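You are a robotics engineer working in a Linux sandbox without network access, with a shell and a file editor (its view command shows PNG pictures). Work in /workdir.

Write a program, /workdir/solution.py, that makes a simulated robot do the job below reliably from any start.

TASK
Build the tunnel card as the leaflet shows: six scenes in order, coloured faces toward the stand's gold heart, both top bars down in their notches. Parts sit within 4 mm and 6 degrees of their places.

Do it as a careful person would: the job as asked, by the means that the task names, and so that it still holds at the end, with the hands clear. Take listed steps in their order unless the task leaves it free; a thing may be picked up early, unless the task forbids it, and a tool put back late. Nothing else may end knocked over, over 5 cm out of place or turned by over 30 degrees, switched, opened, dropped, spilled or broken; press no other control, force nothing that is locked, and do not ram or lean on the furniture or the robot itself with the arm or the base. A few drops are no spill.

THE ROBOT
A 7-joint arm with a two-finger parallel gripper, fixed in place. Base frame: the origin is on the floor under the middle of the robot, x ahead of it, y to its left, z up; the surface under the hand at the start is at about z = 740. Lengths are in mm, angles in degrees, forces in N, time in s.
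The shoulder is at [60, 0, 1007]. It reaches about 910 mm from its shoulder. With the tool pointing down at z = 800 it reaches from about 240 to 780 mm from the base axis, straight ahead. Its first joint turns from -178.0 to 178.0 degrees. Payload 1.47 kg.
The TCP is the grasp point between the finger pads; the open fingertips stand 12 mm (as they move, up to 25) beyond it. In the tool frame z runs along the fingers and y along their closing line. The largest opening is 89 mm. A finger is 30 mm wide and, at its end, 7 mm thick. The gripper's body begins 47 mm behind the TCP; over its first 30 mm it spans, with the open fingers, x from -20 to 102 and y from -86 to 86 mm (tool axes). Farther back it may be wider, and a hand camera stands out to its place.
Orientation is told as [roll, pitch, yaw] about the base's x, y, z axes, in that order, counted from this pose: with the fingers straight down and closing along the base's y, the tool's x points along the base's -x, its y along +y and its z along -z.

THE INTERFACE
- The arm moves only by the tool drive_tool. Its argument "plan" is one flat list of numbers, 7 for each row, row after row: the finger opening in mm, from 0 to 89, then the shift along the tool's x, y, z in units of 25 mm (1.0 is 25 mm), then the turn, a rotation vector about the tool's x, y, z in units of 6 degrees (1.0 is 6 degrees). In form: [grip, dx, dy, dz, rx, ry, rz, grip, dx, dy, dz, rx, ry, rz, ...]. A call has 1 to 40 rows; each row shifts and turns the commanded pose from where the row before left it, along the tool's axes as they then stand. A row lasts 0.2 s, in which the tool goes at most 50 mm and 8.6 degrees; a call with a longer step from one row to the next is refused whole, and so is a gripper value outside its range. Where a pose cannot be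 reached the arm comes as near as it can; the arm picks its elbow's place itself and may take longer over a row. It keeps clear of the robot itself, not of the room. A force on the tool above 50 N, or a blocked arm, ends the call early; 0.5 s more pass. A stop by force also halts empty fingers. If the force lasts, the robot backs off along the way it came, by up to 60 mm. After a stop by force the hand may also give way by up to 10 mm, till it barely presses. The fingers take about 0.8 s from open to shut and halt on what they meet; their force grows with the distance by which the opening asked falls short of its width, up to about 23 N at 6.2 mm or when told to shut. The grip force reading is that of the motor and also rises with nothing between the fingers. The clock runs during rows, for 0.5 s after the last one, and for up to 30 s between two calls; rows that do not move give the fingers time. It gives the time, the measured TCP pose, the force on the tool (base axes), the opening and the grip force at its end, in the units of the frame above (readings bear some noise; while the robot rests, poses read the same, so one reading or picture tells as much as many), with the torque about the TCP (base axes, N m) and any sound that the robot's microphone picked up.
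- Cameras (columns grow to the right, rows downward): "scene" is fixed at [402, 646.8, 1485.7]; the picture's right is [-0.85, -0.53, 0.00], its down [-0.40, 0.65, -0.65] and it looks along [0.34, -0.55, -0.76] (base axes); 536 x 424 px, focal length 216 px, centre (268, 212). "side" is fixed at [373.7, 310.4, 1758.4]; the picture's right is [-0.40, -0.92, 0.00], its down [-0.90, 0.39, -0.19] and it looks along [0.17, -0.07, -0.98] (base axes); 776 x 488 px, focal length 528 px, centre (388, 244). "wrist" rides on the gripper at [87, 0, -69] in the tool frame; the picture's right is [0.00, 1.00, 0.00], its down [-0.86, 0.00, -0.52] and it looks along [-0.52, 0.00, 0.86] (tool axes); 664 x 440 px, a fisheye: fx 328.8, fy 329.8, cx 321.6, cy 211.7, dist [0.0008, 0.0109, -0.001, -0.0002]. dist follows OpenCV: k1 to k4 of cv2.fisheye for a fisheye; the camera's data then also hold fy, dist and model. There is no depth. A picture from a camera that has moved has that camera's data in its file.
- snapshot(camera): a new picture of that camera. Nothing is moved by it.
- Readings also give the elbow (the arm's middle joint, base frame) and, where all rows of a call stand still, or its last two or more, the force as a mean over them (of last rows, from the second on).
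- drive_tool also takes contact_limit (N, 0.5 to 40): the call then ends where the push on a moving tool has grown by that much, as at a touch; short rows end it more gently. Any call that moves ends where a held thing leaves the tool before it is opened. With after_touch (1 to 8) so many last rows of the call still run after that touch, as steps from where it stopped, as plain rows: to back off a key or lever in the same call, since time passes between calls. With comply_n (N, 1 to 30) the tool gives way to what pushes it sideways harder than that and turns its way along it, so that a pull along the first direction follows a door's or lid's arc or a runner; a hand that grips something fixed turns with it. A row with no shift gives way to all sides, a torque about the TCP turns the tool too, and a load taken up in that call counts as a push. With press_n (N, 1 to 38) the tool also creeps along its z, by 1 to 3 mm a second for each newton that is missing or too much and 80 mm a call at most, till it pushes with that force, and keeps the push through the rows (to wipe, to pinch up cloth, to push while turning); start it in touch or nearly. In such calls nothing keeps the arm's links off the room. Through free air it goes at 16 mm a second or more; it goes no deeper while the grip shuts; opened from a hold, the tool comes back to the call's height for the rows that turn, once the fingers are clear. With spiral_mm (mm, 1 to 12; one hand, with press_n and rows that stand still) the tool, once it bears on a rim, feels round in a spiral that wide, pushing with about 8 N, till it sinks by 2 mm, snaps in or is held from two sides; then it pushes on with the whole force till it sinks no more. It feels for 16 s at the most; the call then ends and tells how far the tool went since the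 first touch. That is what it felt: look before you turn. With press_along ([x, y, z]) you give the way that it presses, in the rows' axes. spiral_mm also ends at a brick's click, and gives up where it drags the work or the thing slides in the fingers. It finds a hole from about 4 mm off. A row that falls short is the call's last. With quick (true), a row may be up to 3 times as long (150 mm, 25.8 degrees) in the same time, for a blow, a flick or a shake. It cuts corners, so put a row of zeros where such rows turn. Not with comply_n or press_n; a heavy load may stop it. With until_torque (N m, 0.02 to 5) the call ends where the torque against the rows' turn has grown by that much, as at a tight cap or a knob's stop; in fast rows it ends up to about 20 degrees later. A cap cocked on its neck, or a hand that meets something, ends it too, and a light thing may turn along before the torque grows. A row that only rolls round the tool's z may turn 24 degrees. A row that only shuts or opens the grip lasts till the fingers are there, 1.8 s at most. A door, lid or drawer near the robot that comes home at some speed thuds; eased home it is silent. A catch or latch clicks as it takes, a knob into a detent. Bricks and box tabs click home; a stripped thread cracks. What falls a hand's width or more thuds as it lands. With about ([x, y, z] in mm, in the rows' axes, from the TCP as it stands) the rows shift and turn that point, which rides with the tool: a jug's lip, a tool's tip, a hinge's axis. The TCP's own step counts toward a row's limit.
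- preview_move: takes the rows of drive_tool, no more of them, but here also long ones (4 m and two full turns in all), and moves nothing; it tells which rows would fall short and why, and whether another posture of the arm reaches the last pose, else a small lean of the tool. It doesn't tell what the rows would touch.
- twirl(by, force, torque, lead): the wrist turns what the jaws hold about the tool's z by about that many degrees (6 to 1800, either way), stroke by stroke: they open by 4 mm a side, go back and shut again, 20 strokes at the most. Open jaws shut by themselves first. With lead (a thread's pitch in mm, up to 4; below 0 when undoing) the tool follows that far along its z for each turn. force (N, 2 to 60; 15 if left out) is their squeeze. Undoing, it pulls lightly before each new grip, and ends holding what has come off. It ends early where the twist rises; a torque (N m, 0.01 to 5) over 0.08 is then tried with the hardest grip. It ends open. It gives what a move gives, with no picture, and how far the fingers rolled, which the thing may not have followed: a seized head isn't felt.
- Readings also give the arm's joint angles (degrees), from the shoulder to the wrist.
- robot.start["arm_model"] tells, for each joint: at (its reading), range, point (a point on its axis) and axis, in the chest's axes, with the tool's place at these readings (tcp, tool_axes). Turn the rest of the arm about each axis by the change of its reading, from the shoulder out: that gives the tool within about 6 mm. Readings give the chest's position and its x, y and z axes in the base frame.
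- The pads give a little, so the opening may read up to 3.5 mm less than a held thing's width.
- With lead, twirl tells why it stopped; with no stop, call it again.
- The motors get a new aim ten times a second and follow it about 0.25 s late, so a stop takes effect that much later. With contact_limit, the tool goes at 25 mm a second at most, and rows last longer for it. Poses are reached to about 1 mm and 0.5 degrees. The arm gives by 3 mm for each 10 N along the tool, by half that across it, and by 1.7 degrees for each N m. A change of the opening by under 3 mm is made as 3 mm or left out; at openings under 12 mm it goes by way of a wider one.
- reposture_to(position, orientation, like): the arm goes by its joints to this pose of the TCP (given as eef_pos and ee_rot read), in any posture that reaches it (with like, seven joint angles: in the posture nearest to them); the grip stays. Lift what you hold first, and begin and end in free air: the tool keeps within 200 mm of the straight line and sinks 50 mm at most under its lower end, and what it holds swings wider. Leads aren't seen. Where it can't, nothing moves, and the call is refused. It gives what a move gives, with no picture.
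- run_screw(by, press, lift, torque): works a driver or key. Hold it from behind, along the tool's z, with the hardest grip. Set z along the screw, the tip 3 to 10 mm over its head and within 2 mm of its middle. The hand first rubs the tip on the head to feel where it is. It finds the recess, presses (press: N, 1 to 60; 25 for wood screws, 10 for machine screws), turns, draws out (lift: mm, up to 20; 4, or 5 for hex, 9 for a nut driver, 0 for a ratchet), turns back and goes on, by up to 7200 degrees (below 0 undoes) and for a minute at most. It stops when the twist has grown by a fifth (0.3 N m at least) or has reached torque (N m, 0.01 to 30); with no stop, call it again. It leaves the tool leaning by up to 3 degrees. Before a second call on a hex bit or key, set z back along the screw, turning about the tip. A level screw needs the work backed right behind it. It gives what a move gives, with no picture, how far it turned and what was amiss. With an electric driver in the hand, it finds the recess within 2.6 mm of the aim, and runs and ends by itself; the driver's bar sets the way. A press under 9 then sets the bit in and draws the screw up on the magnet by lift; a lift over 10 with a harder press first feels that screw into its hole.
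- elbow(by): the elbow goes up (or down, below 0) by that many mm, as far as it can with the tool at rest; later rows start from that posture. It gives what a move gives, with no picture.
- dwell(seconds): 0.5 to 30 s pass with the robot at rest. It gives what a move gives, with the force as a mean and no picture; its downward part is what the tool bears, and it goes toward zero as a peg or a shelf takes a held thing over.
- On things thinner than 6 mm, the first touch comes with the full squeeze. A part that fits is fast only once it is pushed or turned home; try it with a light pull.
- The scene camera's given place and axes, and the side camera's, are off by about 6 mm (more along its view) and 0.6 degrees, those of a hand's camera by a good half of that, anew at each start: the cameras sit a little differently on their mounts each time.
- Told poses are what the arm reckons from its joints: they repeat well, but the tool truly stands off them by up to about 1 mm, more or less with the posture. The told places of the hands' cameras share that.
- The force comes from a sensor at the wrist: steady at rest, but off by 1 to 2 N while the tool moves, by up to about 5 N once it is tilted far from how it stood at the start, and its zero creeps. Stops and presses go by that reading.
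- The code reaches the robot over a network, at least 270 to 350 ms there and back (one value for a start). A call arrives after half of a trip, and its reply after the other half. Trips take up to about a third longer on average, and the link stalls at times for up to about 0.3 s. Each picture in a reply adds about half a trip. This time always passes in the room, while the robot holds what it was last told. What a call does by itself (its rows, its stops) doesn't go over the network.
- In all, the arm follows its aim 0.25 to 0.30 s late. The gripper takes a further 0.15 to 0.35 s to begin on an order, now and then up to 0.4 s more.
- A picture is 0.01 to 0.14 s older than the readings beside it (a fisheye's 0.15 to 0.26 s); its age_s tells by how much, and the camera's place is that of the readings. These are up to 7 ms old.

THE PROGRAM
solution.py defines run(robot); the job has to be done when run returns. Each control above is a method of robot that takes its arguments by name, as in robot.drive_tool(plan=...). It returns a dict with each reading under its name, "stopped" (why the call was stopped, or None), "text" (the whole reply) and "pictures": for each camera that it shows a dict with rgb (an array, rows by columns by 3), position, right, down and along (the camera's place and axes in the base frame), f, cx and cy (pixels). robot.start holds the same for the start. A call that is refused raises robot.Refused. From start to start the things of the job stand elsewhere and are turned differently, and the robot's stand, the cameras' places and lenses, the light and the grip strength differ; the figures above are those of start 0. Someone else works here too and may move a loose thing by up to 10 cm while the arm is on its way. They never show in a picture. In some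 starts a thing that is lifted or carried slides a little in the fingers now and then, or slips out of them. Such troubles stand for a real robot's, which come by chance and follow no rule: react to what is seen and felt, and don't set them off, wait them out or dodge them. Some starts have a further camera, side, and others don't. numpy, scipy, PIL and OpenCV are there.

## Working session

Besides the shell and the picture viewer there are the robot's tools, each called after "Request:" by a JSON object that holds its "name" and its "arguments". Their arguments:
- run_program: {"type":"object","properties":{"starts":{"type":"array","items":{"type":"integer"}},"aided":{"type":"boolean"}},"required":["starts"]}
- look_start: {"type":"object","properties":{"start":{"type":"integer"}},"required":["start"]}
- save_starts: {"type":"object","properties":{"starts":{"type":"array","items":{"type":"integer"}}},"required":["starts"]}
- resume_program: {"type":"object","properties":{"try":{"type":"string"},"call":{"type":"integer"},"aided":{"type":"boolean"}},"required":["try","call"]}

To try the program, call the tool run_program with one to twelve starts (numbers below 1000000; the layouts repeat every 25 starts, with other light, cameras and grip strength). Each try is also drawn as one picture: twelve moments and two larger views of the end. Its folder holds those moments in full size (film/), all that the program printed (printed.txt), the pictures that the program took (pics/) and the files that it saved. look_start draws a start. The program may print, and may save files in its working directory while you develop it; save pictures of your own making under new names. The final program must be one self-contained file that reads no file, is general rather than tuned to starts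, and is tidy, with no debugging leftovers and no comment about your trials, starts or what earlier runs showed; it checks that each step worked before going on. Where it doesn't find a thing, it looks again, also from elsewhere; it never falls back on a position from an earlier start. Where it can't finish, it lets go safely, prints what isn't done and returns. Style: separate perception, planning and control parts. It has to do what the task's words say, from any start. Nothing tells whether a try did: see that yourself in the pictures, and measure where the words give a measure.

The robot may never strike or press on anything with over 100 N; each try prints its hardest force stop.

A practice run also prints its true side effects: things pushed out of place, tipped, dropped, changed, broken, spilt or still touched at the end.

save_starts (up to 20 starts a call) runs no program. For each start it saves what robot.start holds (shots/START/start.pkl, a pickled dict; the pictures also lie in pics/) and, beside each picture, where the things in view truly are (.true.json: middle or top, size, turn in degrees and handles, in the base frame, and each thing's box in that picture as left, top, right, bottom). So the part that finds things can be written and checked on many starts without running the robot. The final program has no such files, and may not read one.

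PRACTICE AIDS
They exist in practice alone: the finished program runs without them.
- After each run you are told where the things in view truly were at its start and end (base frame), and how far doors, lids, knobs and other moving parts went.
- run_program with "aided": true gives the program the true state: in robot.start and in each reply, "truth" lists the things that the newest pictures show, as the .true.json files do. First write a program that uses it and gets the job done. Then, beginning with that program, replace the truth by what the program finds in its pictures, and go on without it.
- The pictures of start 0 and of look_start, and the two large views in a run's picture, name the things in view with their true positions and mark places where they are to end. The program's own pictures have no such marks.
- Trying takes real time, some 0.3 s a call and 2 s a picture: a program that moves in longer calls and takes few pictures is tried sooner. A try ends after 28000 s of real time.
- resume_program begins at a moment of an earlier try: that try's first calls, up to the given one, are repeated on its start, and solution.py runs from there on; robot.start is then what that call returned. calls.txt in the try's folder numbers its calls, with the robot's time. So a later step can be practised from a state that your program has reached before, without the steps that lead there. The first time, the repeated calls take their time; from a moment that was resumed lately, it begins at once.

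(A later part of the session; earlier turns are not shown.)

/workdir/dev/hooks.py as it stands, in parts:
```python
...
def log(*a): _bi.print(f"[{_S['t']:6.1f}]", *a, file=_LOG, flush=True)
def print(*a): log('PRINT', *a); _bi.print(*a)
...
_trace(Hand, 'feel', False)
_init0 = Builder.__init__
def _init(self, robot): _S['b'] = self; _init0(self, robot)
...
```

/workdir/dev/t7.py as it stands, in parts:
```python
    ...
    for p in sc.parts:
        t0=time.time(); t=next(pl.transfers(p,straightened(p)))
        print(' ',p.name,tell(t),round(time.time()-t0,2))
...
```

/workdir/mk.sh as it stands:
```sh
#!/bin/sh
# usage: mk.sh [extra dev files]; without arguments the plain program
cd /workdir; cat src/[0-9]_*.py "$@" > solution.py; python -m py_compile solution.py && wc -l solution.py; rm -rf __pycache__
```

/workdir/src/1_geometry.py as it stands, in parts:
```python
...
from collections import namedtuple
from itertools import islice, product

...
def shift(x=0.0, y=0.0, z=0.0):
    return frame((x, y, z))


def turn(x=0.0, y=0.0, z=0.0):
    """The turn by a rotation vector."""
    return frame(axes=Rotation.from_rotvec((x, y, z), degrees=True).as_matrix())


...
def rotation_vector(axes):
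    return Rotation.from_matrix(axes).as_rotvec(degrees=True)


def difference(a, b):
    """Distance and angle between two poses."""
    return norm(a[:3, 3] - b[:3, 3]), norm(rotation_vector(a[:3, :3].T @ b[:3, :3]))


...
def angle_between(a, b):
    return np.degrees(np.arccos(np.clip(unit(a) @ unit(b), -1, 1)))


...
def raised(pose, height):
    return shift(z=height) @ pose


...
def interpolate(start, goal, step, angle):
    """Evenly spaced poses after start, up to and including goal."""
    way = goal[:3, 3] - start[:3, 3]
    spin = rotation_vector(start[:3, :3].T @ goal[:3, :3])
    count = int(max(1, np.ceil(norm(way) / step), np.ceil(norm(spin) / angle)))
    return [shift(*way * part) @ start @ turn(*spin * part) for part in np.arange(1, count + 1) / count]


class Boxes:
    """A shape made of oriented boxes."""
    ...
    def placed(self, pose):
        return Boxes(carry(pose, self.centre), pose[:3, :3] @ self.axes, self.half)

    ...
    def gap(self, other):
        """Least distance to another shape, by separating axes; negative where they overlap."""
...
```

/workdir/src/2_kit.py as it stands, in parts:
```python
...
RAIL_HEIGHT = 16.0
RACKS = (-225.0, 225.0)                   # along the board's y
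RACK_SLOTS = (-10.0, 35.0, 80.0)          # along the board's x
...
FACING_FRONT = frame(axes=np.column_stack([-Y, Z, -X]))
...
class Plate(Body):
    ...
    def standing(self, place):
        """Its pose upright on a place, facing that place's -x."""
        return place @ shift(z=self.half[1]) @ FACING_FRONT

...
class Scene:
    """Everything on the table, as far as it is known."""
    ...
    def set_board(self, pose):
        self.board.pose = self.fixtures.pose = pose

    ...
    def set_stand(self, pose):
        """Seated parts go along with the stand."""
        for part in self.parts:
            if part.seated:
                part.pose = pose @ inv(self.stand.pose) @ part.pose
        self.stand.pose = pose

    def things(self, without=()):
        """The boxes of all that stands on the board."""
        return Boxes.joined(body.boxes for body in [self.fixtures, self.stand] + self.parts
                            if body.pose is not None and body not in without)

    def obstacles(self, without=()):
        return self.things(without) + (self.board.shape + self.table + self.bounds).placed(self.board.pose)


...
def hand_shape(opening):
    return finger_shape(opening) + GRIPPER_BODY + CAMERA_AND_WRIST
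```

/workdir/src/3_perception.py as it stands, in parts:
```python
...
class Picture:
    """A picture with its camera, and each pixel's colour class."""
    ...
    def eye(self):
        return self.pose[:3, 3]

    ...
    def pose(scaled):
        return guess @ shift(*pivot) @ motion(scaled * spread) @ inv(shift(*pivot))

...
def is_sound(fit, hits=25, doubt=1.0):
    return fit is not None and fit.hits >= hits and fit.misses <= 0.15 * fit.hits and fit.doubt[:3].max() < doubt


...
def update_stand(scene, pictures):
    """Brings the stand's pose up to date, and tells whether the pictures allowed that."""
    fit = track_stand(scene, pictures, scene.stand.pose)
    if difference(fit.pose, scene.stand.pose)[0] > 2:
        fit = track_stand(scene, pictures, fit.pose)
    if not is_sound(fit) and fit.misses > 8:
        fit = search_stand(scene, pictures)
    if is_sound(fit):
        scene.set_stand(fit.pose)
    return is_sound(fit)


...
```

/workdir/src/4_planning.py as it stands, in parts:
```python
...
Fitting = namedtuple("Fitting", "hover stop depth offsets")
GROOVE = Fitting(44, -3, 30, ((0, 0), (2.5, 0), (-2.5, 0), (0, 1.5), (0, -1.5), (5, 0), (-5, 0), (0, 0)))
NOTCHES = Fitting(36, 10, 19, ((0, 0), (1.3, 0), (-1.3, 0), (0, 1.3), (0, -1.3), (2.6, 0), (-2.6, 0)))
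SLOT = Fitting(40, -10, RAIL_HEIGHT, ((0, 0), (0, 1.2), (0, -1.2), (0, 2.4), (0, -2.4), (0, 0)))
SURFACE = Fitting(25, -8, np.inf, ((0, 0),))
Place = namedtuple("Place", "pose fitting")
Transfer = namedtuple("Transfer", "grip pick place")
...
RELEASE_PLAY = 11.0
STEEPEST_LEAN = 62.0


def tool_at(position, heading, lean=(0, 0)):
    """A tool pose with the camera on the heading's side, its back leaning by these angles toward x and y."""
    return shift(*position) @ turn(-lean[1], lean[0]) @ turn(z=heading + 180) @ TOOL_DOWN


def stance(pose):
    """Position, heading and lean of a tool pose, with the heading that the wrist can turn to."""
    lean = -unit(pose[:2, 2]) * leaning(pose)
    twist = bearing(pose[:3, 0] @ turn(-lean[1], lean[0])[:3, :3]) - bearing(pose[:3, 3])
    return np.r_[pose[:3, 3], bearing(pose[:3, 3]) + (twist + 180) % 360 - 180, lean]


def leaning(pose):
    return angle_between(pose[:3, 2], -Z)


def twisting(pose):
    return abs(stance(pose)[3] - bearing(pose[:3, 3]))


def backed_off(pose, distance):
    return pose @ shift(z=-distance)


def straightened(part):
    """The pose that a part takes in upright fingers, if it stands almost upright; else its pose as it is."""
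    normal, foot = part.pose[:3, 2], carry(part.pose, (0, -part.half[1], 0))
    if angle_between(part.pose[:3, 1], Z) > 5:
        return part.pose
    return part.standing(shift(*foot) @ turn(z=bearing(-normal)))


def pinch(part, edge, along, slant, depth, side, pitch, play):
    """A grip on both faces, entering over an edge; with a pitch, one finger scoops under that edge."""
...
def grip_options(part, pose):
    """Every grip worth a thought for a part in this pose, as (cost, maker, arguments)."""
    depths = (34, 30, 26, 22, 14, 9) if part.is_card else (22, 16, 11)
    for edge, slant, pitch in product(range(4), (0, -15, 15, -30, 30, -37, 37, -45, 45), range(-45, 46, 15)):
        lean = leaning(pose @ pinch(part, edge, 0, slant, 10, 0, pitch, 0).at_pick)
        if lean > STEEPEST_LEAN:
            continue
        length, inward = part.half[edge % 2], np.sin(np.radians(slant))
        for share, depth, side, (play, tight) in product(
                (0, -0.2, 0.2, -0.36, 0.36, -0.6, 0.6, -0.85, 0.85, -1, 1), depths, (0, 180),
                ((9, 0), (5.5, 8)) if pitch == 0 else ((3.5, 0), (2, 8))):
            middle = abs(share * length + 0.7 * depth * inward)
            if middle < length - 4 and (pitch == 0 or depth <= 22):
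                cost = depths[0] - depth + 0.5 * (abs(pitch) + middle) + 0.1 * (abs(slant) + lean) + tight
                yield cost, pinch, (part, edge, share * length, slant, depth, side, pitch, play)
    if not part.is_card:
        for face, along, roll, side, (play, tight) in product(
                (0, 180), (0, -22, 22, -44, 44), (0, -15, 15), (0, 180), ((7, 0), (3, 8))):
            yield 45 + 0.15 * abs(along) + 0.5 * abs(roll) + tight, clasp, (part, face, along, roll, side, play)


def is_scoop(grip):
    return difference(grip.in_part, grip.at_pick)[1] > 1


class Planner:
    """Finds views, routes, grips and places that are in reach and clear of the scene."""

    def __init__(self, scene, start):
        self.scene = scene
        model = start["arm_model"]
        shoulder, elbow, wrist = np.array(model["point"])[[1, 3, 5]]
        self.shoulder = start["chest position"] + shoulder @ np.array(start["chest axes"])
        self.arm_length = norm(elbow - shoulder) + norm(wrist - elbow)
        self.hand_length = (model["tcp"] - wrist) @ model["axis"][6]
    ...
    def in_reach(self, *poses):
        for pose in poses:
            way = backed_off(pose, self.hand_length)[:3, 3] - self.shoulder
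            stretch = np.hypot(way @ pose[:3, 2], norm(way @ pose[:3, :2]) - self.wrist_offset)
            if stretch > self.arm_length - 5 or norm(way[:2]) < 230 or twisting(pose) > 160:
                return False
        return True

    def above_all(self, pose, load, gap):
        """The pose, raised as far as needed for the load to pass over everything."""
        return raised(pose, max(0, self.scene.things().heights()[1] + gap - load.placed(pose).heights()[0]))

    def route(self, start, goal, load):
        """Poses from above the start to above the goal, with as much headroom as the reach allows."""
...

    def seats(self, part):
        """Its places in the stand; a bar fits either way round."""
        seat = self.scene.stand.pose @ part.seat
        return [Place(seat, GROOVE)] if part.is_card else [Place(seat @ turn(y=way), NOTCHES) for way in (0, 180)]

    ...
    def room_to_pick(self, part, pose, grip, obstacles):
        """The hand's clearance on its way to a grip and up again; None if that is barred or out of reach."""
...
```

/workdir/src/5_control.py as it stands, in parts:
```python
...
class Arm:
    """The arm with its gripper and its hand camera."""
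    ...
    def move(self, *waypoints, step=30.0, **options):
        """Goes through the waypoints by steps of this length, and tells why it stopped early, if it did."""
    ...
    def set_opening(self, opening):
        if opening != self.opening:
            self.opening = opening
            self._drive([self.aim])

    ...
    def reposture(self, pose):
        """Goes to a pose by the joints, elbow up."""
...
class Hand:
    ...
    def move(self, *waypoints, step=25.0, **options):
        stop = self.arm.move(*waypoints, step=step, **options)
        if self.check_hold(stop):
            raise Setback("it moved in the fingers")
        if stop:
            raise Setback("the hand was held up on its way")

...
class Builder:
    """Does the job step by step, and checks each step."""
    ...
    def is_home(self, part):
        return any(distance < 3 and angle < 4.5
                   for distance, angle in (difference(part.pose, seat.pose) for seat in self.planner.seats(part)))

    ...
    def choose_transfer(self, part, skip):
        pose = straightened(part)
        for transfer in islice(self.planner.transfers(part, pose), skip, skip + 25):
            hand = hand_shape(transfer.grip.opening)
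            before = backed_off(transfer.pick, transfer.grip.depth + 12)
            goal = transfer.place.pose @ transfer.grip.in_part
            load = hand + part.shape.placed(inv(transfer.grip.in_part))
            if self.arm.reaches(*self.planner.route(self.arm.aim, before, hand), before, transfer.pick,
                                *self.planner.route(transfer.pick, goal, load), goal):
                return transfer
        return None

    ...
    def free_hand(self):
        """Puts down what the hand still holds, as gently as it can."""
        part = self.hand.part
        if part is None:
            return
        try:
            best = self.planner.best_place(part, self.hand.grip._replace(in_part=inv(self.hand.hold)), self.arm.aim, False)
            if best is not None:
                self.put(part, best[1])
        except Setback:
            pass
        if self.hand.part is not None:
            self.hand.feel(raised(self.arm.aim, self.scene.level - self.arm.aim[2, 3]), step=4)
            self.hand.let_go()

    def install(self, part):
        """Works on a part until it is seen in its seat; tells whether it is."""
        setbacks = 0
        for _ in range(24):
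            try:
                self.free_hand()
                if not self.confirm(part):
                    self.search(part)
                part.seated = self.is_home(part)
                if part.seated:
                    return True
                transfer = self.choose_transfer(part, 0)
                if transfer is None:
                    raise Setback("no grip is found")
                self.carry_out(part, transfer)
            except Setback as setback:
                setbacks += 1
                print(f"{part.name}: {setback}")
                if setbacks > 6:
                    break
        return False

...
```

```bash
cd /workdir && wc -l src/* && head -110 runs/012_start1/log.txt | cut -c1-220
```

```text
  151 src/1_geometry.py
  167 src/2_kit.py
  451 src/3_perception.py
  223 src/4_planning.py
  448 src/5_control.py
 1440 total
[   7.0]   pic 1 [ 504.2  292.9 1078.7  151.6  -15.3   -0.2]
[  11.5]   pic 2 [ 505.    92.7 1078.4  134.2  -15.2   -0.3]
[  18.1]   pic 3 [ 503.7  492.7 1079.3  165.   -15.    -0.2]
[  18.1] track_stand  [p1,p2,p3] => Fit([624.6 289.4 749.    0.    0.    0.5] hits 342 miss 3 doubt 0.22) 
[  18.1] track_stand  [p1,p2,p3] => Fit([624.6 289.4 749.    0.    0.    0.5] hits 342 miss 3 doubt 0.22) 
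[  18.1] track_stand  [p1,p2,p3] => Fit([635.8 297.8 749.   -0.    0.   89.9] hits 124 miss 11 doubt 0.26) 
[  18.1] track_stand  [p1,p2,p3] => Fit([635.9 299.2 749.    0.    0.   90.7] hits 119 miss 15 doubt 0.29) 
[  18.1] search_stand  [p1,p2,p3] => Fit([624.6 289.4 749.    0.    0.    0.5] hits 342 miss 3 doubt 0.22) (2.5s)
[  26.3]   pic 4 [625.3 291.2 930.3 115.1  -0.2  -0.1]
[  31.2]   pic 5 [625.4 215.4 911.7 115.   -0.3 -28.2]
[  39.5]   pic 6 [550.4 290.5 911.4  25.1 -28.3  -0.2]
[  44.4]   pic 7 [625.  291.2 930.6  25.1  -0.2  -0.2]
[  49.9]   pic 8 [625.  291.5 930.4 -65.1  -0.3   0.1]
[  49.9] calibrate  [p1,p2,p3,p4,p5,p6] => [ 3.7  2.3  1.9 -0.3 -0.1  0.3] 
[  49.9] track_stand  [p4] => Fit([630.9 290.  748.5   0.    0.   -0.1] hits 147 miss 0 doubt 0.10) 
[  49.9] track_stand  [p5] => Fit([631.2 290.2 748.5   0.    0.   -0.1] hits 155 miss 0 doubt 0.10) 
[  49.9] track_stand  [p6] => Fit([630.9 290.1 748.5   0.    0.   -0.1] hits 162 miss 0 doubt 0.10) 
[  49.9] track_stand  [p7] => Fit([631.1 290.  748.5   0.    0.   -0. ] hits 173 miss 0 doubt 0.11) 
[  49.9] track_stand  [p8] => Fit([630.9 290.2 748.5   0.    0.   -0.1] hits 149 miss 0 doubt 0.11) 
[  49.9] track_stand  [p1] => Fit([631.5 289.8 748.5   0.    0.   -0.1] hits 166 miss 3 doubt 0.23) 
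[  59.8]   pic 9 [551.2  66.2 956.2  90.2 -22.1  -0.3]
[  59.8] track_stand  [p9] => Fit([631.  290.1 748.5   0.    0.   -0.1] hits 0 miss 0 doubt 4.00) 
[  59.8] fit_standing  sky card [p9] => Fit([607.8  65.2 800.9  67.6 -67.9 -70.4] hits 115 miss 4 doubt 0.47) 
[  59.8] is_home  sky card => False 
[  59.8] choose_transfer  sky card 0 => T(depth 34 open 20 scoop 0 at [-2.4 43.6] pick [605.8  67.6 844.5  89.8  -0.1 -15. ] -> hover 44 [686.  290.  823.   69.3 -69.3 -69.3]) (2.1s)
[  77.4] feel  => False 
[  84.8]   pic 10 [606.2  67.6 844.7  89.8  -0.3 -15. ]
[  89.4]   pic 11 [605.7  67.8 966.   89.7  -0.2 -15. ]
[  89.4] held_pose  p11 => [[605.8  64.8 924.2  69.2 -69.6 -69.5],0.7] 
[  95.0]   pic 12 [686.9 292.8 980.3  89.7  -0.1 -15. ]
[  95.0] track_stand  [p12] => Fit([630.6 290.4 748.5   0.    0.   -0.1] hits 139 miss 0 doubt 0.15) 
[  95.0] held_pose  p12 => [[686.9 290.1 936.8  69.  -69.6 -69.4],2.0] 
[  99.7]   pic 13 [687.1 292.7 911.4  89.7  -0.2 -15. ]
[  99.7] track_stand  [p13] => Fit([630.8 290.4 748.5   0.    0.   -0. ] hits 133 miss 0 doubt 0.12) 
[  99.7] held_pose  p13 => [[687.2 289.6 867.3  69.2 -69.6 -69.5],2.4] 
[ 112.2] feel  => False 
[ 121.8]   pic 14 [630.5 291.3 977.9  90.1 -21.8  -0. ]
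[ 121.8] track_stand  [p14] => Fit([631.1 290.1 748.5   0.    0.   -0. ] hits 251 miss 0 doubt 0.14) 
[ 121.8] fit_standing  sky card [p14] => Fit([685.8 290.7 822.3  69.3 -69.2 -69.5] hits 56 miss 1 doubt 1.88) 
[ 125.5]   pic 15 [601.2 290.1 961.5  90.1 -34.9  -0.1]
[ 125.5] track_stand  [p15] => Fit([631.1 290.4 748.5   0.    0.   -0.1] hits 209 miss 0 doubt 0.12) 
[ 125.5] fit_standing  sky card [p14,p15] => Fit([685.5 290.7 823.6  69.5 -69.3 -69.2] hits 129 miss 5 doubt 0.99) 
[ 125.5] is_home  sky card => True 
[ 130.2]   pic 16 [504.3 514.8 955.1  90.1 -21.8   0.4]
[ 130.2] track_stand  [p16] => Fit([631.9 288.3 748.5   0.    0.    0.3] hits 28 miss 0 doubt 0.69) 
[ 130.2] track_stand  [p16] => Fit([631.9 288.3 748.5   0.    0.    0.3] hits 29 miss 0 doubt 0.67) 
[ 130.2] fit_standing  mountain card [p16] => Fit([562.5 514.9 801.1  67.7 -67.9 -70.3] hits 117 miss 2 doubt 0.46) 
[ 130.2] is_home  mountain card => False 
[ 130.2] choose_transfer  mountain card 0 => T(depth 34 open 20 scoop 0 at [-2.4 43.6] pick [560.6 517.2 844.7  89.9  -0.  -15. ] -> hover 40 [561.1 515.1 801.   69.3 -69.3 -69.3]) (18.6s)
[ 165.4] feel  => False 
[ 173.2]   pic 17 [560.5 517.1 844.8  89.7  -0.5 -14.9]
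[ 178.1]   pic 18 [559.8 517.9 987.1  89.7  -0.4 -15. ]
[ 178.1] held_pose  p18 => [[560.  515.7 942.1  69.3 -69.8 -69.4],0.5] 
[ 195.7]   stop [561.3 517.  844.5  89.7   0.  -15. ] stopped in row 25: the force on the tool changed by as much as was ask [0.4, 0.2, 0.5] w 1.5
[ 195.7] feel  => True 
[ 205.5]   pic 19 [505.1 514.9 955.5  90.2 -22.   -0.3]
[ 205.5] track_stand  [p19] => Fit([632.  288.4 748.5   0.    0.    0.4] hits 27 miss 0 doubt 0.65) 
[ 205.5] fit_standing  mountain card [p19] => Fit([560.8 515.1 801.1  69.2 -69.4 -69.2] hits 122 miss 1 doubt 0.46) 
[ 205.5] is_home  mountain card => False 
[ 205.5] choose_transfer  mountain card 0 => T(depth 34 open 20 scoop 0 at [-2.4 43.6] pick [560.8 517.3 844.8  90.   -0.  -15. ] -> hover 40 [561.1 515.1 801.   69.3 -69.3 -69.3]) (15.2s)
[ 237.1] feel  => False 
[ 245.0]   pic 20 [561.3 516.7 844.9  89.7  -0.2 -14.7]
[ 249.8]   pic 21 [560.8 517.8 987.9  89.7  -0.2 -14.7]
[ 249.8] held_pose  p21 => [[560.9 515.8 940.5  69.  -69.7 -69.3],1.4] 
[ 267.4]   stop [561.6 516.9 845.   90.   -0.1 -14.9] stopped in row 25: the force on the tool changed by as much as was ask [-0.1, 0.1, 0.4] w 1.5
[ 267.4] feel  => True 
[ 277.2]   pic 22 [505.8 514.9 955.   89.7 -21.6  -0.3]
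[ 277.2] track_stand  [p22] => Fit([631.8 288.1 748.5   0.    0.    0.3] hits 31 miss 0 doubt 0.62) 
[ 277.2] fit_standing  mountain card [p22] => Fit([559.4 515.1 801.2  70.3 -70.6 -68.6] hits 121 miss 1 doubt 0.47) 
[ 277.2] is_home  mountain card => False 
[ 277.2] choose_transfer  mountain card 0 => T(depth 34 open 20 scoop 0 at [-2.4 43.6] pick [560.9 517.4 844.9  89.8  -0.  -15. ] -> hover 40 [561.1 515.1 801.   69.3 -69.3 -69.3]) (9.6s)
[ 303.0] feel  => False 
[ 310.6]   pic 23 [561.4 517.5 844.3  89.6  -0.  -14.9]
[ 315.5]   pic 24 [561.1 516.3 985.9  89.5   0.1 -14.9]
[ 315.5] held_pose  p24 => [[560.9 513.7 946.7  68.9 -69.5 -69.6],1.4] 
[ 333.2]   stop [561.8 518.5 844.   89.7   0.1 -15. ] stopped in row 25: the force on the tool changed by as much as was ask [-0.5, 0.3, 0.9] w 1.5
[ 333.2] feel  => True 
[ 343.2]   pic 25 [505.2 514.1 955.5  89.8 -22.   -0.4]
[ 343.2] track_stand  [p25] => Fit([632.3 288.1 748.5   0.    0.    0.3] hits 30 miss 0 doubt 0.63) 
[ 343.2] fit_standing  mountain card [p25] => Fit([561.  515.8 801.2  68.9 -69.6 -69.6] hits 119 miss 1 doubt 0.46) 
[ 343.2] is_home  mountain card => False 
[ 343.2] choose_transfer  mountain card 0 => T(depth 34 open 20 scoop 0 at [-2.4 43.6] pick [561.  518.  844.9  89.5  -0.1 -15. ] -> hover 40 [561.1 515.1 801.   69.3 -69.3 -69.3]) (15.9s)
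[ 375.6] feel  => False 
[ 383.3]   pic 26 [561.  517.2 844.7  89.5  -0.2 -15.2]
[ 388.2]   pic 27 [561.4 517.7 987.2  89.3  -0.3 -15.1]
[ 388.2] held_pose  p27 => [[561.4 515.2 940.9  69.1 -69.8 -69.8],1.0] 
[ 406.0]   stop [561.6 517.2 844.8  90.2  -0.1 -15.1] stopped in row 25: the force on the tool changed by as much as was ask [-0.4, 0.1, 0.5] w 1.5
[ 406.0] feel  => True 
[ 415.9]   pic 28 [505.5 515.8 956.   90.  -21.8   0.1]
[ 415.9] track_stand  [p28] => Fit([632.1 288.1 748.5   0.    0.    0.3] hits 29 miss 0 doubt 0.64) 
[ 415.9] fit_standing  mountain card [p28] => Fit([560.7 515.2 801.3  69.2 -69.4 -69.3] hits 121 miss 1 doubt 0.46) 
[ 415.9] is_home  mountain card => False 
[ 415.9] choose_transfer  mountain card 0 => T(depth 34 open 20 scoop 0 at [-2.4 43.6] pick [560.8 517.5 845.   89.9  -0.  -15. ] -> hover 40 [561.1 515.1 801.   69.3 -69.3 -69.3]) (16.4s)
[ 448.3] feel  => False 
[ 456.2]   pic 29 [560.7 517.7 845.3  89.9  -0.1 -14.9]
[ 461.0]   pic 30 [560.9 518.2 987.9  89.8   0.3 -14.9]
[ 461.0] held_pose  p30 => [[560.7 515.6 943.   68.9 -69.2 -69.4],0.3] 
[ 478.6]   stop [561.6 517.8 845.4  89.9  -0.2 -14.9] stopped in row 25: the force on the tool changed by as much as was ask [-0.4, 0.1, 0.3] w 1.5
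[ 478.6] feel  => True 
[ 488.7]   pic 31 [505.9 515.1 955.6  90.1 -22.1  -0.2]
[ 488.7] track_stand  [p31] => Fit([631.9 287.8 748.5   0.    0.    0.4] hits 27 miss 0 doubt 0.65) 
[ 488.7] fit_standing  mountain card [p31] => Fit([561.2 515.2 801.2  68.9 -69.6 -69.5] hits 121 miss 2 doubt 0.46) 
[ 488.7] is_home  mountain card => False 
[ 488.7] choose_transfer  mountain card 0 => T(depth 34 open 20 scoop 0 at [-2.4 43.6] pick [561.1 517.4 844.8  89.6  -0.1 -15. ] -> hover 40 [561.1 515.1 801.   69.3 -69.3 -69.3]) (19.5s)
[ 524.6] feel  => False 
[ 532.1]   pic 32 [560.6 516.7 845.2  90.   -0.2 -15.1]
[ 537.1]   pic 33 [560.5 516.8 987.4  89.9  -0.2 -15.1]
[ 537.1] held_pose  p33 => [[560.6 515.2 943.5  69.4 -69.5 -69.4],0.1] 
[ 554.6]   stop [561.8 516.8 845.5  89.9  -0.  -15.1] stopped in row 25: the force on the tool changed by as much as was ask [-0.5, -0.3, 0.4] w 1.5
[ 554.6] feel  => True 
```

```bash
cd /workdir && cat >> dev/load.py <<'EOF'
def loadq(f):
    d=pickle.load(open(f,'rb')); pic=Picture(d['shot'],d['mount'],Boxes(*d['hand'])); pic.tool=d['tool']; pic.truth=d['truth']; pic.d=d
    return pic
def scene_of(pic):
    sc=Scene(); st=pic.d['state']; sc.set_board(st['board'][0]); sc.stand.pose=st['stand'][0]
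    for p in sc.parts: p.pose,p.seated=st[p.name]
    return sc,Planner(sc,pickle.load(open('/workdir/shots/0/start.pkl','rb')))
def tell(t): 
    return f"depth {t.grip.depth:.0f} open {t.grip.opening:.0f} scoop {difference(t.grip.in_part,t.grip.at_pick)[1]:.0f} at {t.grip.in_part[:2,3].round(0)} pick {stance(t.pick).round(0)} -> {t.place.fitting[:1]} {stance(t.place.pose@t.grip.in_part).round(0)}"
EOF
cd dev && cat > t8.py <<'EOF'
exec(open('load.py').read())
p=loadq('../runs/012_start1/p019.pkl'); sc,pl=scene_of(p); c=sc.cards[1]; pose=straightened(c)
print(pl.shoulder,pl.arm_length,pl.hand_length,pl.wrist_offset)
for slant,along in ((15,-14),(-15,14),(-30,26),(-37,26)):
  for depth in (34,30,26,22):
    g=pinch(c,0,along,slant,depth,180,0,9); pick=pose@g.at_pick; goal=pl.seats(c)[0].pose@g.in_part
    load=hand_shape(13)+c.shape.placed(inv(g.in_part))
    print(slant,depth,stance(pick),pl.room_to_pick(c,pose,g,sc.obstacles([c])),hand_shape(13).placed(goal).gap(sc.obstacles([c])),[pl.in_reach(q) for q in pl.route(pick,goal,load)],pl.route(pick,goal,load)[0][2,3])
EOF
python t8.py
```

```text
[  60.      0.02 1007.  ] 648.7291798530871 246.76890000000003 76.04318950556977
15 34 [561.11 526.69 844.68  89.94   0.02  15.  ] None -1.1600086135890493 [False, False, False, False, False, False] 987.360835103862
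15 30 [561.12 527.73 848.54  89.94   0.02  15.  ] None 0.15517281005455574 [False, False, False, False, False, False] 991.2245384090116
15 26 [561.12 528.76 852.41  89.94   0.02  15.  ] None 0.15517281005445183 [False, False, False, False, False, False] 995.0882417141612
15 22 [561.12 529.8  856.27  89.94   0.02  15.  ] None 0.15517281005457528 [False, False, False, False, False, False] 998.9519450193108
-15 34 [561.09 503.44 844.68  89.94  -0.02 -15.  ] 13.92146354945762 -1.086178207885247 [True, True, True, True, True, True] 1002.360835103862
-15 30 [561.09 502.41 848.54  89.94  -0.02 -15.  ] 13.999999999985956 0.24726196489607655 [True, True, True, True, True, True] 1006.2245384090116
-15 26 [561.09 501.37 852.41  89.94  -0.02 -15.  ] 13.99999999998591 0.24726196489608454 [True, True, True, True, True, True] 1010.0882417141612
-15 22 [561.09 500.34 856.27  89.94  -0.02 -15.  ] 13.999999999985974 0.24726196489609253 [True, True, True, True, True, True] 1013.9519450193108
-30 34 [561.08 493.65 845.6   89.94  -0.03 -30.  ] 10.338049215678545 -6.1111238311691665 [True, True, True, True, True, True] 1003.2772525772334
-30 30 [561.08 491.65 849.06  89.94  -0.03 -30.  ] 13.802150830812757 -2.64482265637038 [True, True, True, True, True, True] 1006.7413541923664
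-30 26 [561.07 489.65 852.53  89.94  -0.03 -30.  ] 13.999999999985874 0.28374042812449574 [True, True, True, True, True, True] 1010.2054558074993
-30 22 [561.07 487.65 855.99  89.94  -0.03 -30.  ] 13.999999999985985 0.2837404281245144 [True, True, True, True, True, True] 1013.6695574226322
-37 34 [561.08 494.59 846.22  89.94  -0.04 -37.  ] 8.407811629079639 -6.165028322061151 [True, True, True, True, True, True] 1003.8954409153301
-37 30 [561.08 492.18 849.41  89.94  -0.04 -37.  ] 11.602353669265604 -5.156139476997502 [True, True, True, True, True, True] 1007.0899829555156
-37 26 [561.07 489.77 852.6   89.94  -0.04 -37.  ] 13.9999999999859 -1.9589495516924487 [True, True, True, True, True, True] 1010.2845249957008
-37 22 [561.07 487.37 855.8   89.94  -0.04 -37.  ] 13.999999999985967 0.28153882191058943 [True, True, True, True, True, True] 1013.4790670358863
```

```bash
cd /workdir && python - <<'EOF'
p='src/4_planning.py'; s=open(p).read()
i=s.index('    def seats(self, part):')
s=s[:i].rstrip()+'''


def seats(scene, part):
    """Its places in the stand; a bar fits either way round."""
    seat = scene.stand.pose @ part.seat
    return [Place(seat, GROOVE)] if part.is_card else [Place(seat @ turn(y=way), NOTCHES) for way in (0, 180)]


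def regrips_needed(pose):
    """How often a plate in this pose has to be put down and taken anew before it can go to its seat."""
    return round(angle_between(pose[:3, 1], Z) / 90) if abs(pose[2, 2]) < 0.2 else 2.5


def rests(scene, part, clasped):
    """Free places to put a part down, in order to take it anew."""
    board = scene.board.pose
    if part.is_card:
        places = [Place(board @ shift(x, y, part.half[(quarters + 1) % 2]) @ turn(z=way) @ FACING_FRONT
                        @ turn(z=90 * quarters), SLOT)
                  for quarters, way, x, y in product(range(4), (0, 180), RACK_SLOTS, RACKS)]
    elif clasped:
        places = [Place(board @ shift(RACK_SLOTS[1], y, RAIL_HEIGHT + part.half[2]) @ turn(z=90) @ turn(y=way), SURFACE)
                  for way, y in product((0, 180), RACKS)]
    else:
        # A bar held upside down is put down aslant, so that it comes to lie on its face.
        upsets = (np.eye(4), turn(z=180) @ turn(x=35), turn(z=180) @ turn(x=-35))
        places = [Place(part.standing(board @ shift(-90, y) @ turn(z=way)) @ upset, SURFACE)
                  for upset, way, y in product(upsets, (0, 180), (-290, -225, 225, 290))]
    others = scene.things([part, scene.fixtures])
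    return [place for place in places if part.shape.placed(place.pose).gap(others) > 12]


class TransferPlanner:
    """Finds grips and places that bring one part into its seat, or nearer to that."""

    def __init__(self, planner, part):
        self.planner, self.part, scene = planner, part, planner.scene
        self.obstacles, self.seats = scene.obstacles([part]), seats(scene, part)
        self.rests = {clasped: rests(scene, part, clasped) for clasped in (False, True)}

    def can_let_go(self, grip, place, start):
        goal = place.pose @ grip.in_part
        lowest, hand = raised(goal, max(place.fitting.stop, 0)), hand_shape(grip.width + RELEASE_PLAY)
        return (self.planner.in_reach(lowest) and hand.placed(lowest).gap(self.obstacles) > 0
                and self.planner.in_reach(*self.planner.route(start, goal, hand + self.part.shape.placed(inv(grip.in_part)))))

    def best_place(self, grip, start, origin=None):
        """The best place for the part in this grip, as (cost, place); without an origin, only rests count."""
        options = [(0, place) for place in self.seats if origin is not None and is_sure(grip)]
        for place in self.rests[grip.width > 2 * self.part.half[2]]:
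            regrips = regrips_needed(place.pose)
            cost = REGRIP_COST * (1 + regrips) + (5 if place.pose[:2, 2] @ place.pose[:2, 3] > 1 else 0)
            if origin is not None and regrips >= regrips_needed(origin):
                cost += np.inf if norm((place.pose - origin)[:3, 3]) < 25 else 2 * REGRIP_COST
            options.append((cost, place))
        options = [(cost + 0.02 * norm((place.pose - start)[:2, 3]) + 0.03 * twisting(place.pose @ grip.in_part), place)
                   for cost, place in options if cost < np.inf and leaning(place.pose @ grip.in_part) <= 50]
        return next((option for option in sorted(options, key=lambda option: option[0])
                     if self.can_let_go(grip, option[1], start)), None)

    def room_to_pick(self, pose, grip):
        """The hand's clearance on its way to a grip and up again; negative if that is barred or out of reach."""
        planner, pick, hand = self.planner, pose @ grip.at_pick, hand_shape(grip.opening)
        before = backed_off(pick, grip.depth + 12)
        if hand.placed(pick).gap(self.obstacles) < 0 or leaning(pick) > STEEPEST_LEAN:
            return -1
        entry, part = planner.above_all(before, hand, 15), self.part.shape.placed(pose)
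        way_in = [pick, backed_off(pick, grip.depth / 2), before] + interpolate(before, entry, 30, 90)
        way_out = interpolate(pick, planner.above_all(pick, hand, 0), 30, 90)
        if not planner.in_reach(pick, before, entry) or any(hand.placed(step).gap(part) < 1.5 for step in way_in):
            return -1
        return min(hand.placed(step).gap(self.obstacles) for step in way_in + way_out)

    def transfers(self, pose):
        """The transfers from this pose, the best first; each is worked out only when it may be the next."""
        queue = [(cost, order, how) for order, (cost, how) in enumerate(grip_options(self.part, pose))]
        heapq.heapify(queue)
        while queue:
            cost, order, item = heapq.heappop(queue)
            if isinstance(item, Transfer):
                yield item
            elif not isinstance(item, Grip):
                grip = item()
                direct = is_sure(grip) and grip.in_part[1, 2] < -0.6
                heapq.heappush(queue, (cost + (0 if direct else REGRIP_COST), order, grip))
            else:
                pick, room = pose @ item.at_pick, self.room_to_pick(pose, item)
                best = self.best_place(item, pick, pose) if room > 0 else None
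                if best is not None:
                    direct = is_sure(item) and item.in_part[1, 2] < -0.6
                    cost += best[0] - (0 if direct else REGRIP_COST) + 0.03 * twisting(pick) + 4 * max(0, 4 - room)
                    heapq.heappush(queue, (cost, order, Transfer(item, pick, best[1])))


'''
s=s.replace('''                direct = is_sure(grip) and grip.in_part[1, 2] < -0.6
                heapq.heappush(queue, (cost + (0 if direct else REGRIP_COST), order, grip))''','''                heapq.heappush(queue, (cost + (0 if suits_seat(grip) else REGRIP_COST), order, grip))''')
s=s.replace('''                    direct = is_sure(item) and item.in_part[1, 2] < -0.6
                    cost += best[0] - (0 if direct else REGRIP_COST) + 0.03''','''                    cost += best[0] - (0 if suits_seat(item) else REGRIP_COST) + 0.03''')
s=s.replace("origin is not None and is_sure(grip)]","origin is not None and suits_seat(grip)]")
s=s.replace('''class Planner:
    """Finds views, routes, grips and places that are in reach and clear of the scene."""''','''def suits_seat(grip):
    """Whether a grip is deep, square and from the top, so that the part can go straight to its seat."""
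    return grip.depth >= 22 and not is_scoop(grip) and grip.in_part[1, 2] < -0.6


class Planner:
    """Finds views and routes that are in reach and clear of the scene."""''')
s=s.replace("yield cost, pinch, (part, edge, share * length, slant, depth, side, pitch, play)","yield cost, partial(pinch, part, edge, share * length, slant, depth, side, pitch, play)")
s=s.replace("yield 45 + 0.15 * abs(along) + 0.5 * abs(roll) + tight, clasp, (part, face, along, roll, side, play)","yield 0.15 * abs(along) + 0.5 * abs(roll) + tight, partial(clasp, part, face, along, roll, side, play)")
s=s.replace("as (cost, maker, arguments)","as its cost and a function that makes it")
s=s.replace("STEEPEST_LEAN = 62.0\n","STEEPEST_LEAN = 62.0\nREGRIP_COST = 45.0\n")
s=s.replace("GROOVE = Fitting(44, -3,","GROOVE = Fitting(44, -6,")
open(p,'w').write(s)
p='src/1_geometry.py'; s=open(p).read()
s=s.replace("from itertools","from functools import partial\nfrom itertools")
open(p,'w').write(s)
p='src/5_control.py'; s=open(p).read()
s=s.replace("self.planner.seats(part)","seats(self.scene, part)")
s=s.replace("islice(self.planner.transfers(part, pose), skip","islice(TransferPlanner(self.planner, part).transfers(pose), skip")
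s=s.replace("best = self.planner.best_place(part, self.hand.grip._replace(in_part=inv(self.hand.hold)), self.arm.aim, False)",
"grip = self.hand.grip._replace(in_part=inv(self.hand.hold))\n            best = TransferPlanner(self.planner, part).best_place(grip, self.arm.aim)")
s=s.replace('''                if part.seated:
                    return True''','''                if part.seated:
                    part.pose = self.scene.stand.pose @ part.seat
                    return True''')
open(p,'w').write(s)
p='src/3_perception.py'; s=open(p).read()
s=s.replace('''    if is_sound(fit):
        scene.set_stand(fit.pose)
    return is_sound(fit)
''','''    if not is_sound(fit, hits=50, doubt=0.45):
        return False
    scene.set_stand(fit.pose)
    return True
''')
open(p,'w').write(s)
p='dev/t7.py'; s=open(p).read()
s=s.replace("next(pl.transfers(p,straightened(p)))","next(TransferPlanner(pl,p).transfers(straightened(p)))")
open(p,'w').write(s)
p='dev/hooks.py'; s=open(p).read()
s=s.replace("_init0 = Builder","""_drive0 = Arm._drive
def _drive(self, poses, **o):
    r = _drive0(self, poses, **o)
    if VERBOSE: log('    drive', len(poses), 'err', (self.pose - poses[-1])[:3, 3].round(2), rotation_vector(self.pose[:3, :3] @ poses[-1][:3, :3].T).round(2), 'w', self.width)
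    return r
Arm._drive = _drive
VERBOSE = True
_init0 = Builder""")
open(p,'w').write(s)
EOF
cd dev && python t7.py | head -18 && cd .. && ./mk.sh dev/hooks.py
```

```text
(632, 290)
  sky card depth 34 open 20 scoop 0 at [-2. 44.] pick [607.  67. 845.  90.  -0. -15.] -> (44,) [687. 292. 867.  90.  -0. -15.] 1.21
  mountain card depth 30 open 20 scoop 0 at [-1. 48.] pick [562. 516. 849.  90.  -0. -15.] -> (44,) [665. 291. 871.  90.  -0. -15.] 1.29
  forest card depth 34 open 20 scoop 0 at [ 0. 43.] pick [652.  65. 845.  90.  -0.  -0.] -> (44,) [643. 290. 867.  90.  -0.  -0.] 0.33
  cottage card depth 22 open 20 scoop 0 at [16. 55.] pick [652. 499. 856.  90.  -0. -37.] -> (44,) [621. 274. 878.  90.  -0. -37.] 3.09
  garden card depth 34 open 20 scoop 0 at [ 0. 43.] pick [562.  65. 845.  90.  -0.  -0.] -> (44,) [599. 290. 867.  90.  -0.  -0.] 0.45
  window card depth 26 open 20 scoop 0 at [14. 51.] pick [607. 501. 853.  90.  -0. -30.] -> (44,) [577. 276. 875.  90.  -0. -30.] 1.96
  right bar depth 22 open 24 scoop 0 at [ 0. 19.] pick [487. 202. 784.  90.  -0.  -0.] -> (36,) [632. 245. 892.  -0.  -0.  -0.] 0.09
  left bar depth 22 open 24 scoop 0 at [ 0. 19.] pick [487. 378. 784.  90.  -0.  -0.] -> (36,) [632. 335. 892.  -0.  -0.  -0.] 0.09
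(682, 190)
  sky card depth 34 open 20 scoop 0 at [-2. 44.] pick [657. -33. 845.  90.  -0. -15.] -> (44,) [737. 192. 867.  90.  -0. -15.] 0.75
  mountain card depth 30 open 20 scoop 0 at [-1. 48.] pick [612. 416. 849.  90.  -0. -15.] -> (44,) [715. 191. 871.  90.  -0. -15.] 0.92
  forest card depth 34 open 20 scoop 0 at [ 0. 43.] pick [702. -35. 845.  90.  -0.  -0.] -> (44,) [693. 190. 867.  90.  -0.  -0.] 0.23
  cottage card depth 22 open 20 scoop 0 at [16. 55.] pick [702. 399. 856.  90.  -0. -37.] -> (44,) [671. 174. 878.  90.  -0. -37.] 2.25
  garden card depth 34 open 20 scoop 0 at [ 0. 43.] pick [612. -35. 845.  90.  -0.  -0.] -> (44,) [649. 190. 867.  90.  -0.  -0.] 0.34
  window card depth 26 open 20 scoop 0 at [14. 51.] pick [657. 401. 853.  90.  -0. -30.] -> (44,) [627. 176. 875.  90.  -0. -30.] 2.02
  right bar depth 22 open 24 scoop 0 at [ 0. 19.] pick [537. 102. 784.  90.  -0.  -0.] -> (36,) [682. 145. 892.   0.  -0.  -0.] 0.12
  left bar depth 22 open 24 scoop 0 at [ 0. 19.] pick [537. 278. 784.  90.  -0.  -0.] -> (36,) [682. 235. 892.   0.  -0.  -0.] 0.15
1517 solution.py
```

Request:
{"name": "run_program", "arguments": {"starts": [1]}}

```text
start 1: the program ran to its end; ended at 1114 s after 702 calls; force stops 0; side effects: none; picture: runs/013_start1/film.png
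truly, at the start (base frame, mm): sky scene card middle [609.0, 65.0, 801.0], turned -90.0 degrees; mountain scene card middle [563.0, 515.0, 801.0], turned -90.0 degrees; forest scene card middle [654.0, 65.0, 801.0], turned -90.0 degrees; cottage scene card middle [654.0, 515.0, 801.0], turned -90.0 degrees; garden scene card middle [564.0, 65.0, 801.0], turned -90.0 degrees; window scene card middle [605.0, 515.0, 802.0], turned -90.0 degrees; notched top bar middle [487.0, 378.0, 765.0], turned 0.0 degrees; notched top bar middle [487.0, 202.0, 765.0], turned 0.0 degrees; teal work board middle [572.0, 290.0, 752.0], turned -90.0 degrees; grooved card stand middle [632.0, 290.0, 775.0], turned -90.0 degrees
truly, at the end (base frame, mm): sky scene card middle [687.0, 289.0, 823.0], turned -90.0 degrees; mountain scene card middle [665.0, 289.0, 823.0], turned -90.0 degrees; forest scene card middle [643.0, 289.0, 823.0], turned -90.0 degrees; cottage scene card middle [621.0, 289.0, 823.0], turned -90.0 degrees; garden scene card middle [599.0, 289.0, 823.0], turned -90.0 degrees; window scene card middle [562.0, 514.0, 801.0], turned -90.0 degrees; notched top bar middle [487.0, 378.0, 765.0], turned 0.0 degrees; notched top bar middle [487.0, 202.0, 765.0], turned 0.0 degrees; grooved card stand middle [632.0, 289.0, 775.0], turned -90.0 degrees; teal work board middle [572.0, 290.0, 752.0], turned -90.0 degrees
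window card: the stand does not keep still
window card: the stand does not keep still
window card: the stand does not keep still
window card: the stand does not keep still
window card: the stand does not keep still
window card: the stand does not keep still
window card: the stand does not keep still
Not done: window card, right bar, left bar
```

```bash
cd /workdir && L=runs/013_start1/log.txt; grep -n "choose_transfer" $L | cut -c1-60 | head -8; awk '/choose_transfer  mountain/,/is_home  mountain card => True/' $L | cut -c1-170 | head -60;  awk '/choose_transfer  window/,/PRINT/' $L | grep -v drive | cut -c1-170 | head -24
```

```text
39:[  58.7] choose_transfer  sky card 0 => T(depth 34 open 2
90:[ 129.4] choose_transfer  mountain card 0 => T(depth 30 o
141:[ 200.9] choose_transfer  forest card 0 => T(depth 34 op
193:[ 272.0] choose_transfer  cottage card 0 => T(depth 22 o
244:[ 347.6] choose_transfer  garden card 0 => T(depth 34 op
295:[ 418.6] choose_transfer  window card 0 => T(depth 26 op
357:[ 528.2] choose_transfer  window card 0 => T(depth 30 op
413:[ 618.0] choose_transfer  window card 0 => T(depth 30 op
[ 129.4] choose_transfer  mountain card 0 => T(depth 30 open 20 scoop 0 at [-1.3 47.5] pick [560.7 516.3 848.8  89.8  -0.1 -15. ] -> hover 44 [664.1 290.4 823.   69.3 -69
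[ 133.0]     drive 1 err [0.2 0.5 0.2] [-0.1 -0.1  0.3] w 20.1
[ 135.5]     drive 6 err [ 0.1 -0.   1. ] [-0.  -0.2 -0. ] w 20.1
[ 138.4]     drive 10 err [ 0.2  0.2 -0.3] [-0.1 -0.2 -0. ] w 20.1
[ 139.9]     drive 3 err [-0.1  0.4 -0. ] [-0.1  0.3 -0.1] w 20.1
[ 141.5]     drive 3 err [-0.2 -0.9  0.4] [-0.  -0.2 -0. ] w 20.1
[ 143.0]     drive 3 err [ 0.   0.4 -0. ] [-0.1 -0.2 -0. ] w 20.1
[ 146.3]     drive 12 err [-0.1  0.5 -0.4] [-0.  -0.1  0.1] w 20.1
[ 146.3] feel  => False 
[ 147.8]     drive 3 err [0.4 0.6 1. ] [-0.1  0.4  0. ] w 20.1
[ 149.3]     drive 3 err [ 0.7 -0.8  0.1] [-0.  -0.1  0.1] w 20.1
[ 150.8]     drive 3 err [-0.8  0.2 -0.1] [-0.  -0.1  0.1] w 20.1
[ 152.6]     drive 1 err [-0.5  0.  -0.1] [ 0.5 -0.2  0.2] w 2.0
[ 153.9]   pic 17 [560.2 516.4 848.7  90.   -0.2 -15.5]
[ 156.5]     drive 5 err [-1.  -0.2 -0.4] [ 0.5 -0.   0. ] w 2.0
[ 158.8]     drive 7 err [-0.8 -1.2  0.1] [ 0.5 -0.   0.1] w 2.0
[ 158.8]   pic 18 [559.9 515.1 990.5  89.9  -0.  -15.5]
[ 158.8] held_pose  p18 => [[559.9 514.  941.2  69.6 -69.1 -69.7],0.8] 
[ 161.2]     drive 2 err [-1.3 -1.1 -0.2] [ 0.5 -0.   0. ] w 2.0
[ 164.3]     drive 11 err [-1.4 -0.7 -1.2] [-0.  -0.1 -0.2] w 2.0
[ 164.3]   pic 19 [ 662.7  291.3 1004.2   89.8   -0.2  -15. ]
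[ 164.3] track_stand  [p19] => Fit([630.8 290.4 748.5   0.    0.   -0.1] hits 154 miss 0 doubt 0.13) 
[ 164.3] held_pose  p19 => [[662.8 289.8 957.   69.2 -69.5 -69.4],0.5] 
[ 170.0]     drive 20 err [-1.1 -1.2 -1. ] [ 0.1 -0.2 -0.2] w 2.0
[ 170.0]   pic 20 [662.7 290.6 913.2  89.8  -0.3 -15.1]
[ 170.0] track_stand  [p20] => Fit([630.9 290.2 748.5   0.    0.   -0.1] hits 101 miss 0 doubt 0.14) 
[ 170.0] held_pose  p20 => [[662.9 289.3 866.2  69.3 -69.6 -69.4],0.5] 
[ 172.0]     drive 2 err [-1.2 -0.9 -0.7] [ 0.1 -0.2 -0.2] w 2.0
[ 173.6]     drive 3 err [ 0.4 -0.4 -0.7] [-0.1 -0.2 -0.2] w 2.0
[ 175.1]     drive 3 err [0.4 0.4 0.2] [-0.1  0.3  0.3] w 2.0
[ 176.6]     drive 3 err [-0.5 -0.3  0.5] [ 0.6 -0.1 -0.1] w 2.0
[ 182.8]   stop [664.2 291.3 870.6  89.9  -0.3 -15.5] stopped in row 26: the force on the tool changed by as much as was ask [-0.1, 0.1, 0.9] w 2.0
[ 182.8]     drive 26 err [ 0.3 -0.2  6.5] [ 0.5 -0.3 -0.1] w 2.0
[ 182.8] feel  => True 
[ 184.3]     drive 1 err [-0.1 -0.1 -0.1] [0. 0. 0.] w 12.8
[ 188.3]     drive 8 err [ 0.1 -0.1 -0.7] [0. 0. 0.] w 12.8
[ 190.3]     drive 2 err [ 0.7  0.5 -0.3] [-0.  0.  0.] w 12.8
[ 192.4]     drive 6 err [ 0.1  0.4 -0.5] [ 0.1 -0.  -0. ] w 12.8
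[ 192.4]   pic 21 [608.7 290.6 976.8  89.9 -22.   -0.1]
[ 192.4] track_stand  [p21] => Fit([631.1 290.2 748.5   0.    0.   -0.1] hits 242 miss 0 doubt 0.13) 
[ 192.4] fit_standing  mountain card [p21] => Fit([663.5 290.4 824.7  69.1 -69.3 -69.5] hits 74 miss 1 doubt 1.73) 
[ 196.1]     drive 6 err [ 0.2  0.7 -0.2] [ 0.1  0.2 -0.1] w 12.8
[ 196.1]   pic 22 [579.7 291.  961.1  89.8 -34.8   0. ]
[ 196.1] track_stand  [p22] => Fit([632.  290.1 748.5   0.    0.   -0.2] hits 241 miss 0 doubt 0.14) 
[ 196.1] fit_standing  mountain card [p21,p22] => Fit([664.1 290.3 823.4  68.3 -70.1 -69.3] hits 133 miss 2 doubt 0.98) 
[ 196.1] is_home  mountain card => True 
[ 418.6] choose_transfer  window card 0 => T(depth 26 open 20 scoop 0 at [13.8 51.5] pick [606.3 501.2 853.3  89.7  -0.1 -30. ] -> hover 44 [576.4 289.  823.   69.2 -69.5
[ 438.5] feel  => False 
[ 446.0]   pic 45 [606.3 501.6 853.1  89.8  -0.2 -29.8]
[ 450.9]   pic 46 [606.8 501.7 993.4  89.8  -0.2 -29.8]
[ 450.9] held_pose  p46 => [[606.9 514.9 942.3  69.1 -69.6 -69.3],0.5] 
[ 456.5]   pic 47 [ 576.9  276.9 1010.    89.8   -0.1  -29.7]
[ 456.5] track_stand  [p47] => Fit([630.6 288.8 748.5   0.    0.   -0.1] hits 24 miss 0 doubt 0.70) 
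[ 462.0]   pic 48 [ 508.5  292.  1079.1  151.3  -14.9    0.5]
[ 462.0] track_stand  [p48] => Fit([631.6 288.9 748.5   0.    0.   -0.1] hits 103 miss 1 doubt 0.22) 
[ 467.1]   pic 49 [ 577.5  277.4 1011.    90.2   -0.2  -29.8]
[ 467.1] track_stand  [p49] => Fit([630.8 288.7 748.5   0.    0.    0. ] hits 42 miss 0 doubt 0.35) 
[ 472.8]   pic 50 [ 509.   292.  1079.1  151.   -15.2    0.3]
[ 472.8] track_stand  [p50] => Fit([631.7 288.9 748.5   0.    0.   -0.2] hits 103 miss 1 doubt 0.22) 
[ 478.1]   pic 51 [ 577.9  277.  1011.2   89.9   -0.1  -29.8]
[ 478.1] track_stand  [p51] => Fit([630.5 288.8 748.5   0.    0.   -0.1] hits 43 miss 0 doubt 0.33) 
[ 484.0]   pic 52 [ 509.3  291.5 1079.3  151.6  -15.     0.3]
[ 484.0] track_stand  [p52] => Fit([631.6 289.3 748.5   0.    0.   -0.2] hits 103 miss 1 doubt 0.22) 
[ 489.3]   pic 53 [ 577.9  277.6 1010.6   90.1   -0.1  -29.7]
[ 489.3] track_stand  [p53] => Fit([630.5 289.  748.5   0.    0.    0. ] hits 44 miss 0 doubt 0.33) 
[ 494.9]   pic 54 [ 509.   291.9 1078.7  151.5  -15.1    0.4]
[ 494.9] track_stand  [p54] => Fit([631.9 288.9 748.5   0.    0.   -0.1] hits 100 miss 2 doubt 0.23) 
[ 494.9] PRINT window card: the stand does not keep still
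[ 528.2] choose_transfer  window card 0 => T(depth 30 open 20 scoop 0 at [-1.3 47.5] pick [560.6 516.2 848.8  89.8  -0.  -15. ] -> hover 44 [576.9 289.1 823.   69.2 -69.4
[ 543.9] feel  => False 
```

```bash
cd /workdir && python - <<'EOF'
p='src/3_perception.py'; s=open(p).read()
s=s.replace('''    if not is_sound(fit, hits=50, doubt=0.45):
        return False
    scene.set_stand(fit.pose)
    return True
''','''    if is_sound(fit, hits=40, doubt=0.4):
        scene.set_stand(fit.pose)
    return is_sound(fit, hits=15, doubt=1.5) and difference(fit.pose, scene.stand.pose)[0] < 2.5
''').replace("and tells whether the pictures allowed that","and tells whether the pictures bear it out")
open(p,'w').write(s)
EOF
cat > dev/exp1.py <<'EOF'
def run(robot):
    b=Builder(robot); a=b.arm
    P=tool_at((600,250,950),90); a.reposture(P); a.set_opening(0); a.move(P)
    for i in range(5): a.move(raised(P,-20),step=2); a.move(P,step=8)
    log('still')
    for i in range(4): a._drive([a.aim]*3)
    log('small')
    for i in range(4): a.move(shift(0.5)@P); a.move(P)
    log('guard')
    for i in range(4): a.move(raised(P,-20),step=2,contact_limit=7); a.move(P,step=8)
    log('pieces')
    for i in range(8): a.move(raised(P,-3*i-3),step=2)
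EOF
./mk.sh dev/hooks.py dev/exp1.py
```

```text
1528 solution.py
```

Request:
{"name": "run_program", "arguments": {"starts": [1]}}

```text
start 1: the program ran to its end; ended at 79 s after 41 calls; force stops 0; side effects: none; picture: runs/014_start1/film.png
truly, at the start (base frame, mm): sky scene card middle [609.0, 65.0, 801.0], turned -90.0 degrees; mountain scene card middle [563.0, 515.0, 801.0], turned -90.0 degrees; forest scene card middle [654.0, 65.0, 801.0], turned -90.0 degrees; cottage scene card middle [654.0, 515.0, 801.0], turned -90.0 degrees; garden scene card middle [564.0, 65.0, 801.0], turned -90.0 degrees; window scene card middle [605.0, 515.0, 802.0], turned -90.0 degrees; notched top bar middle [487.0, 378.0, 765.0], turned 0.0 degrees; notched top bar middle [487.0, 202.0, 765.0], turned 0.0 degrees; teal work board middle [572.0, 290.0, 752.0], turned -90.0 degrees; grooved card stand middle [632.0, 290.0, 775.0], turned -90.0 degrees
truly, at the end (base frame, mm): sky scene card middle [609.0, 65.0, 801.0], turned -90.0 degrees; mountain scene card middle [563.0, 515.0, 801.0], turned -90.0 degrees; forest scene card middle [654.0, 65.0, 801.0], turned -90.0 degrees; cottage scene card middle [654.0, 515.0, 801.0], turned -90.0 degrees; garden scene card middle [564.0, 65.0, 801.0], turned -90.0 degrees; window scene card middle [605.0, 515.0, 802.0], turned -90.0 degrees; notched top bar middle [487.0, 378.0, 765.0], turned 0.0 degrees; notched top bar middle [487.0, 202.0, 765.0], turned 0.0 degrees; grooved card stand middle [632.0, 290.0, 775.0], turned -90.0 degrees; teal work board middle [572.0, 290.0, 752.0], turned -90.0 degrees; tunnel card leaflet middle [895.0, 342.0, 873.0], turned -89.0 degrees
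```

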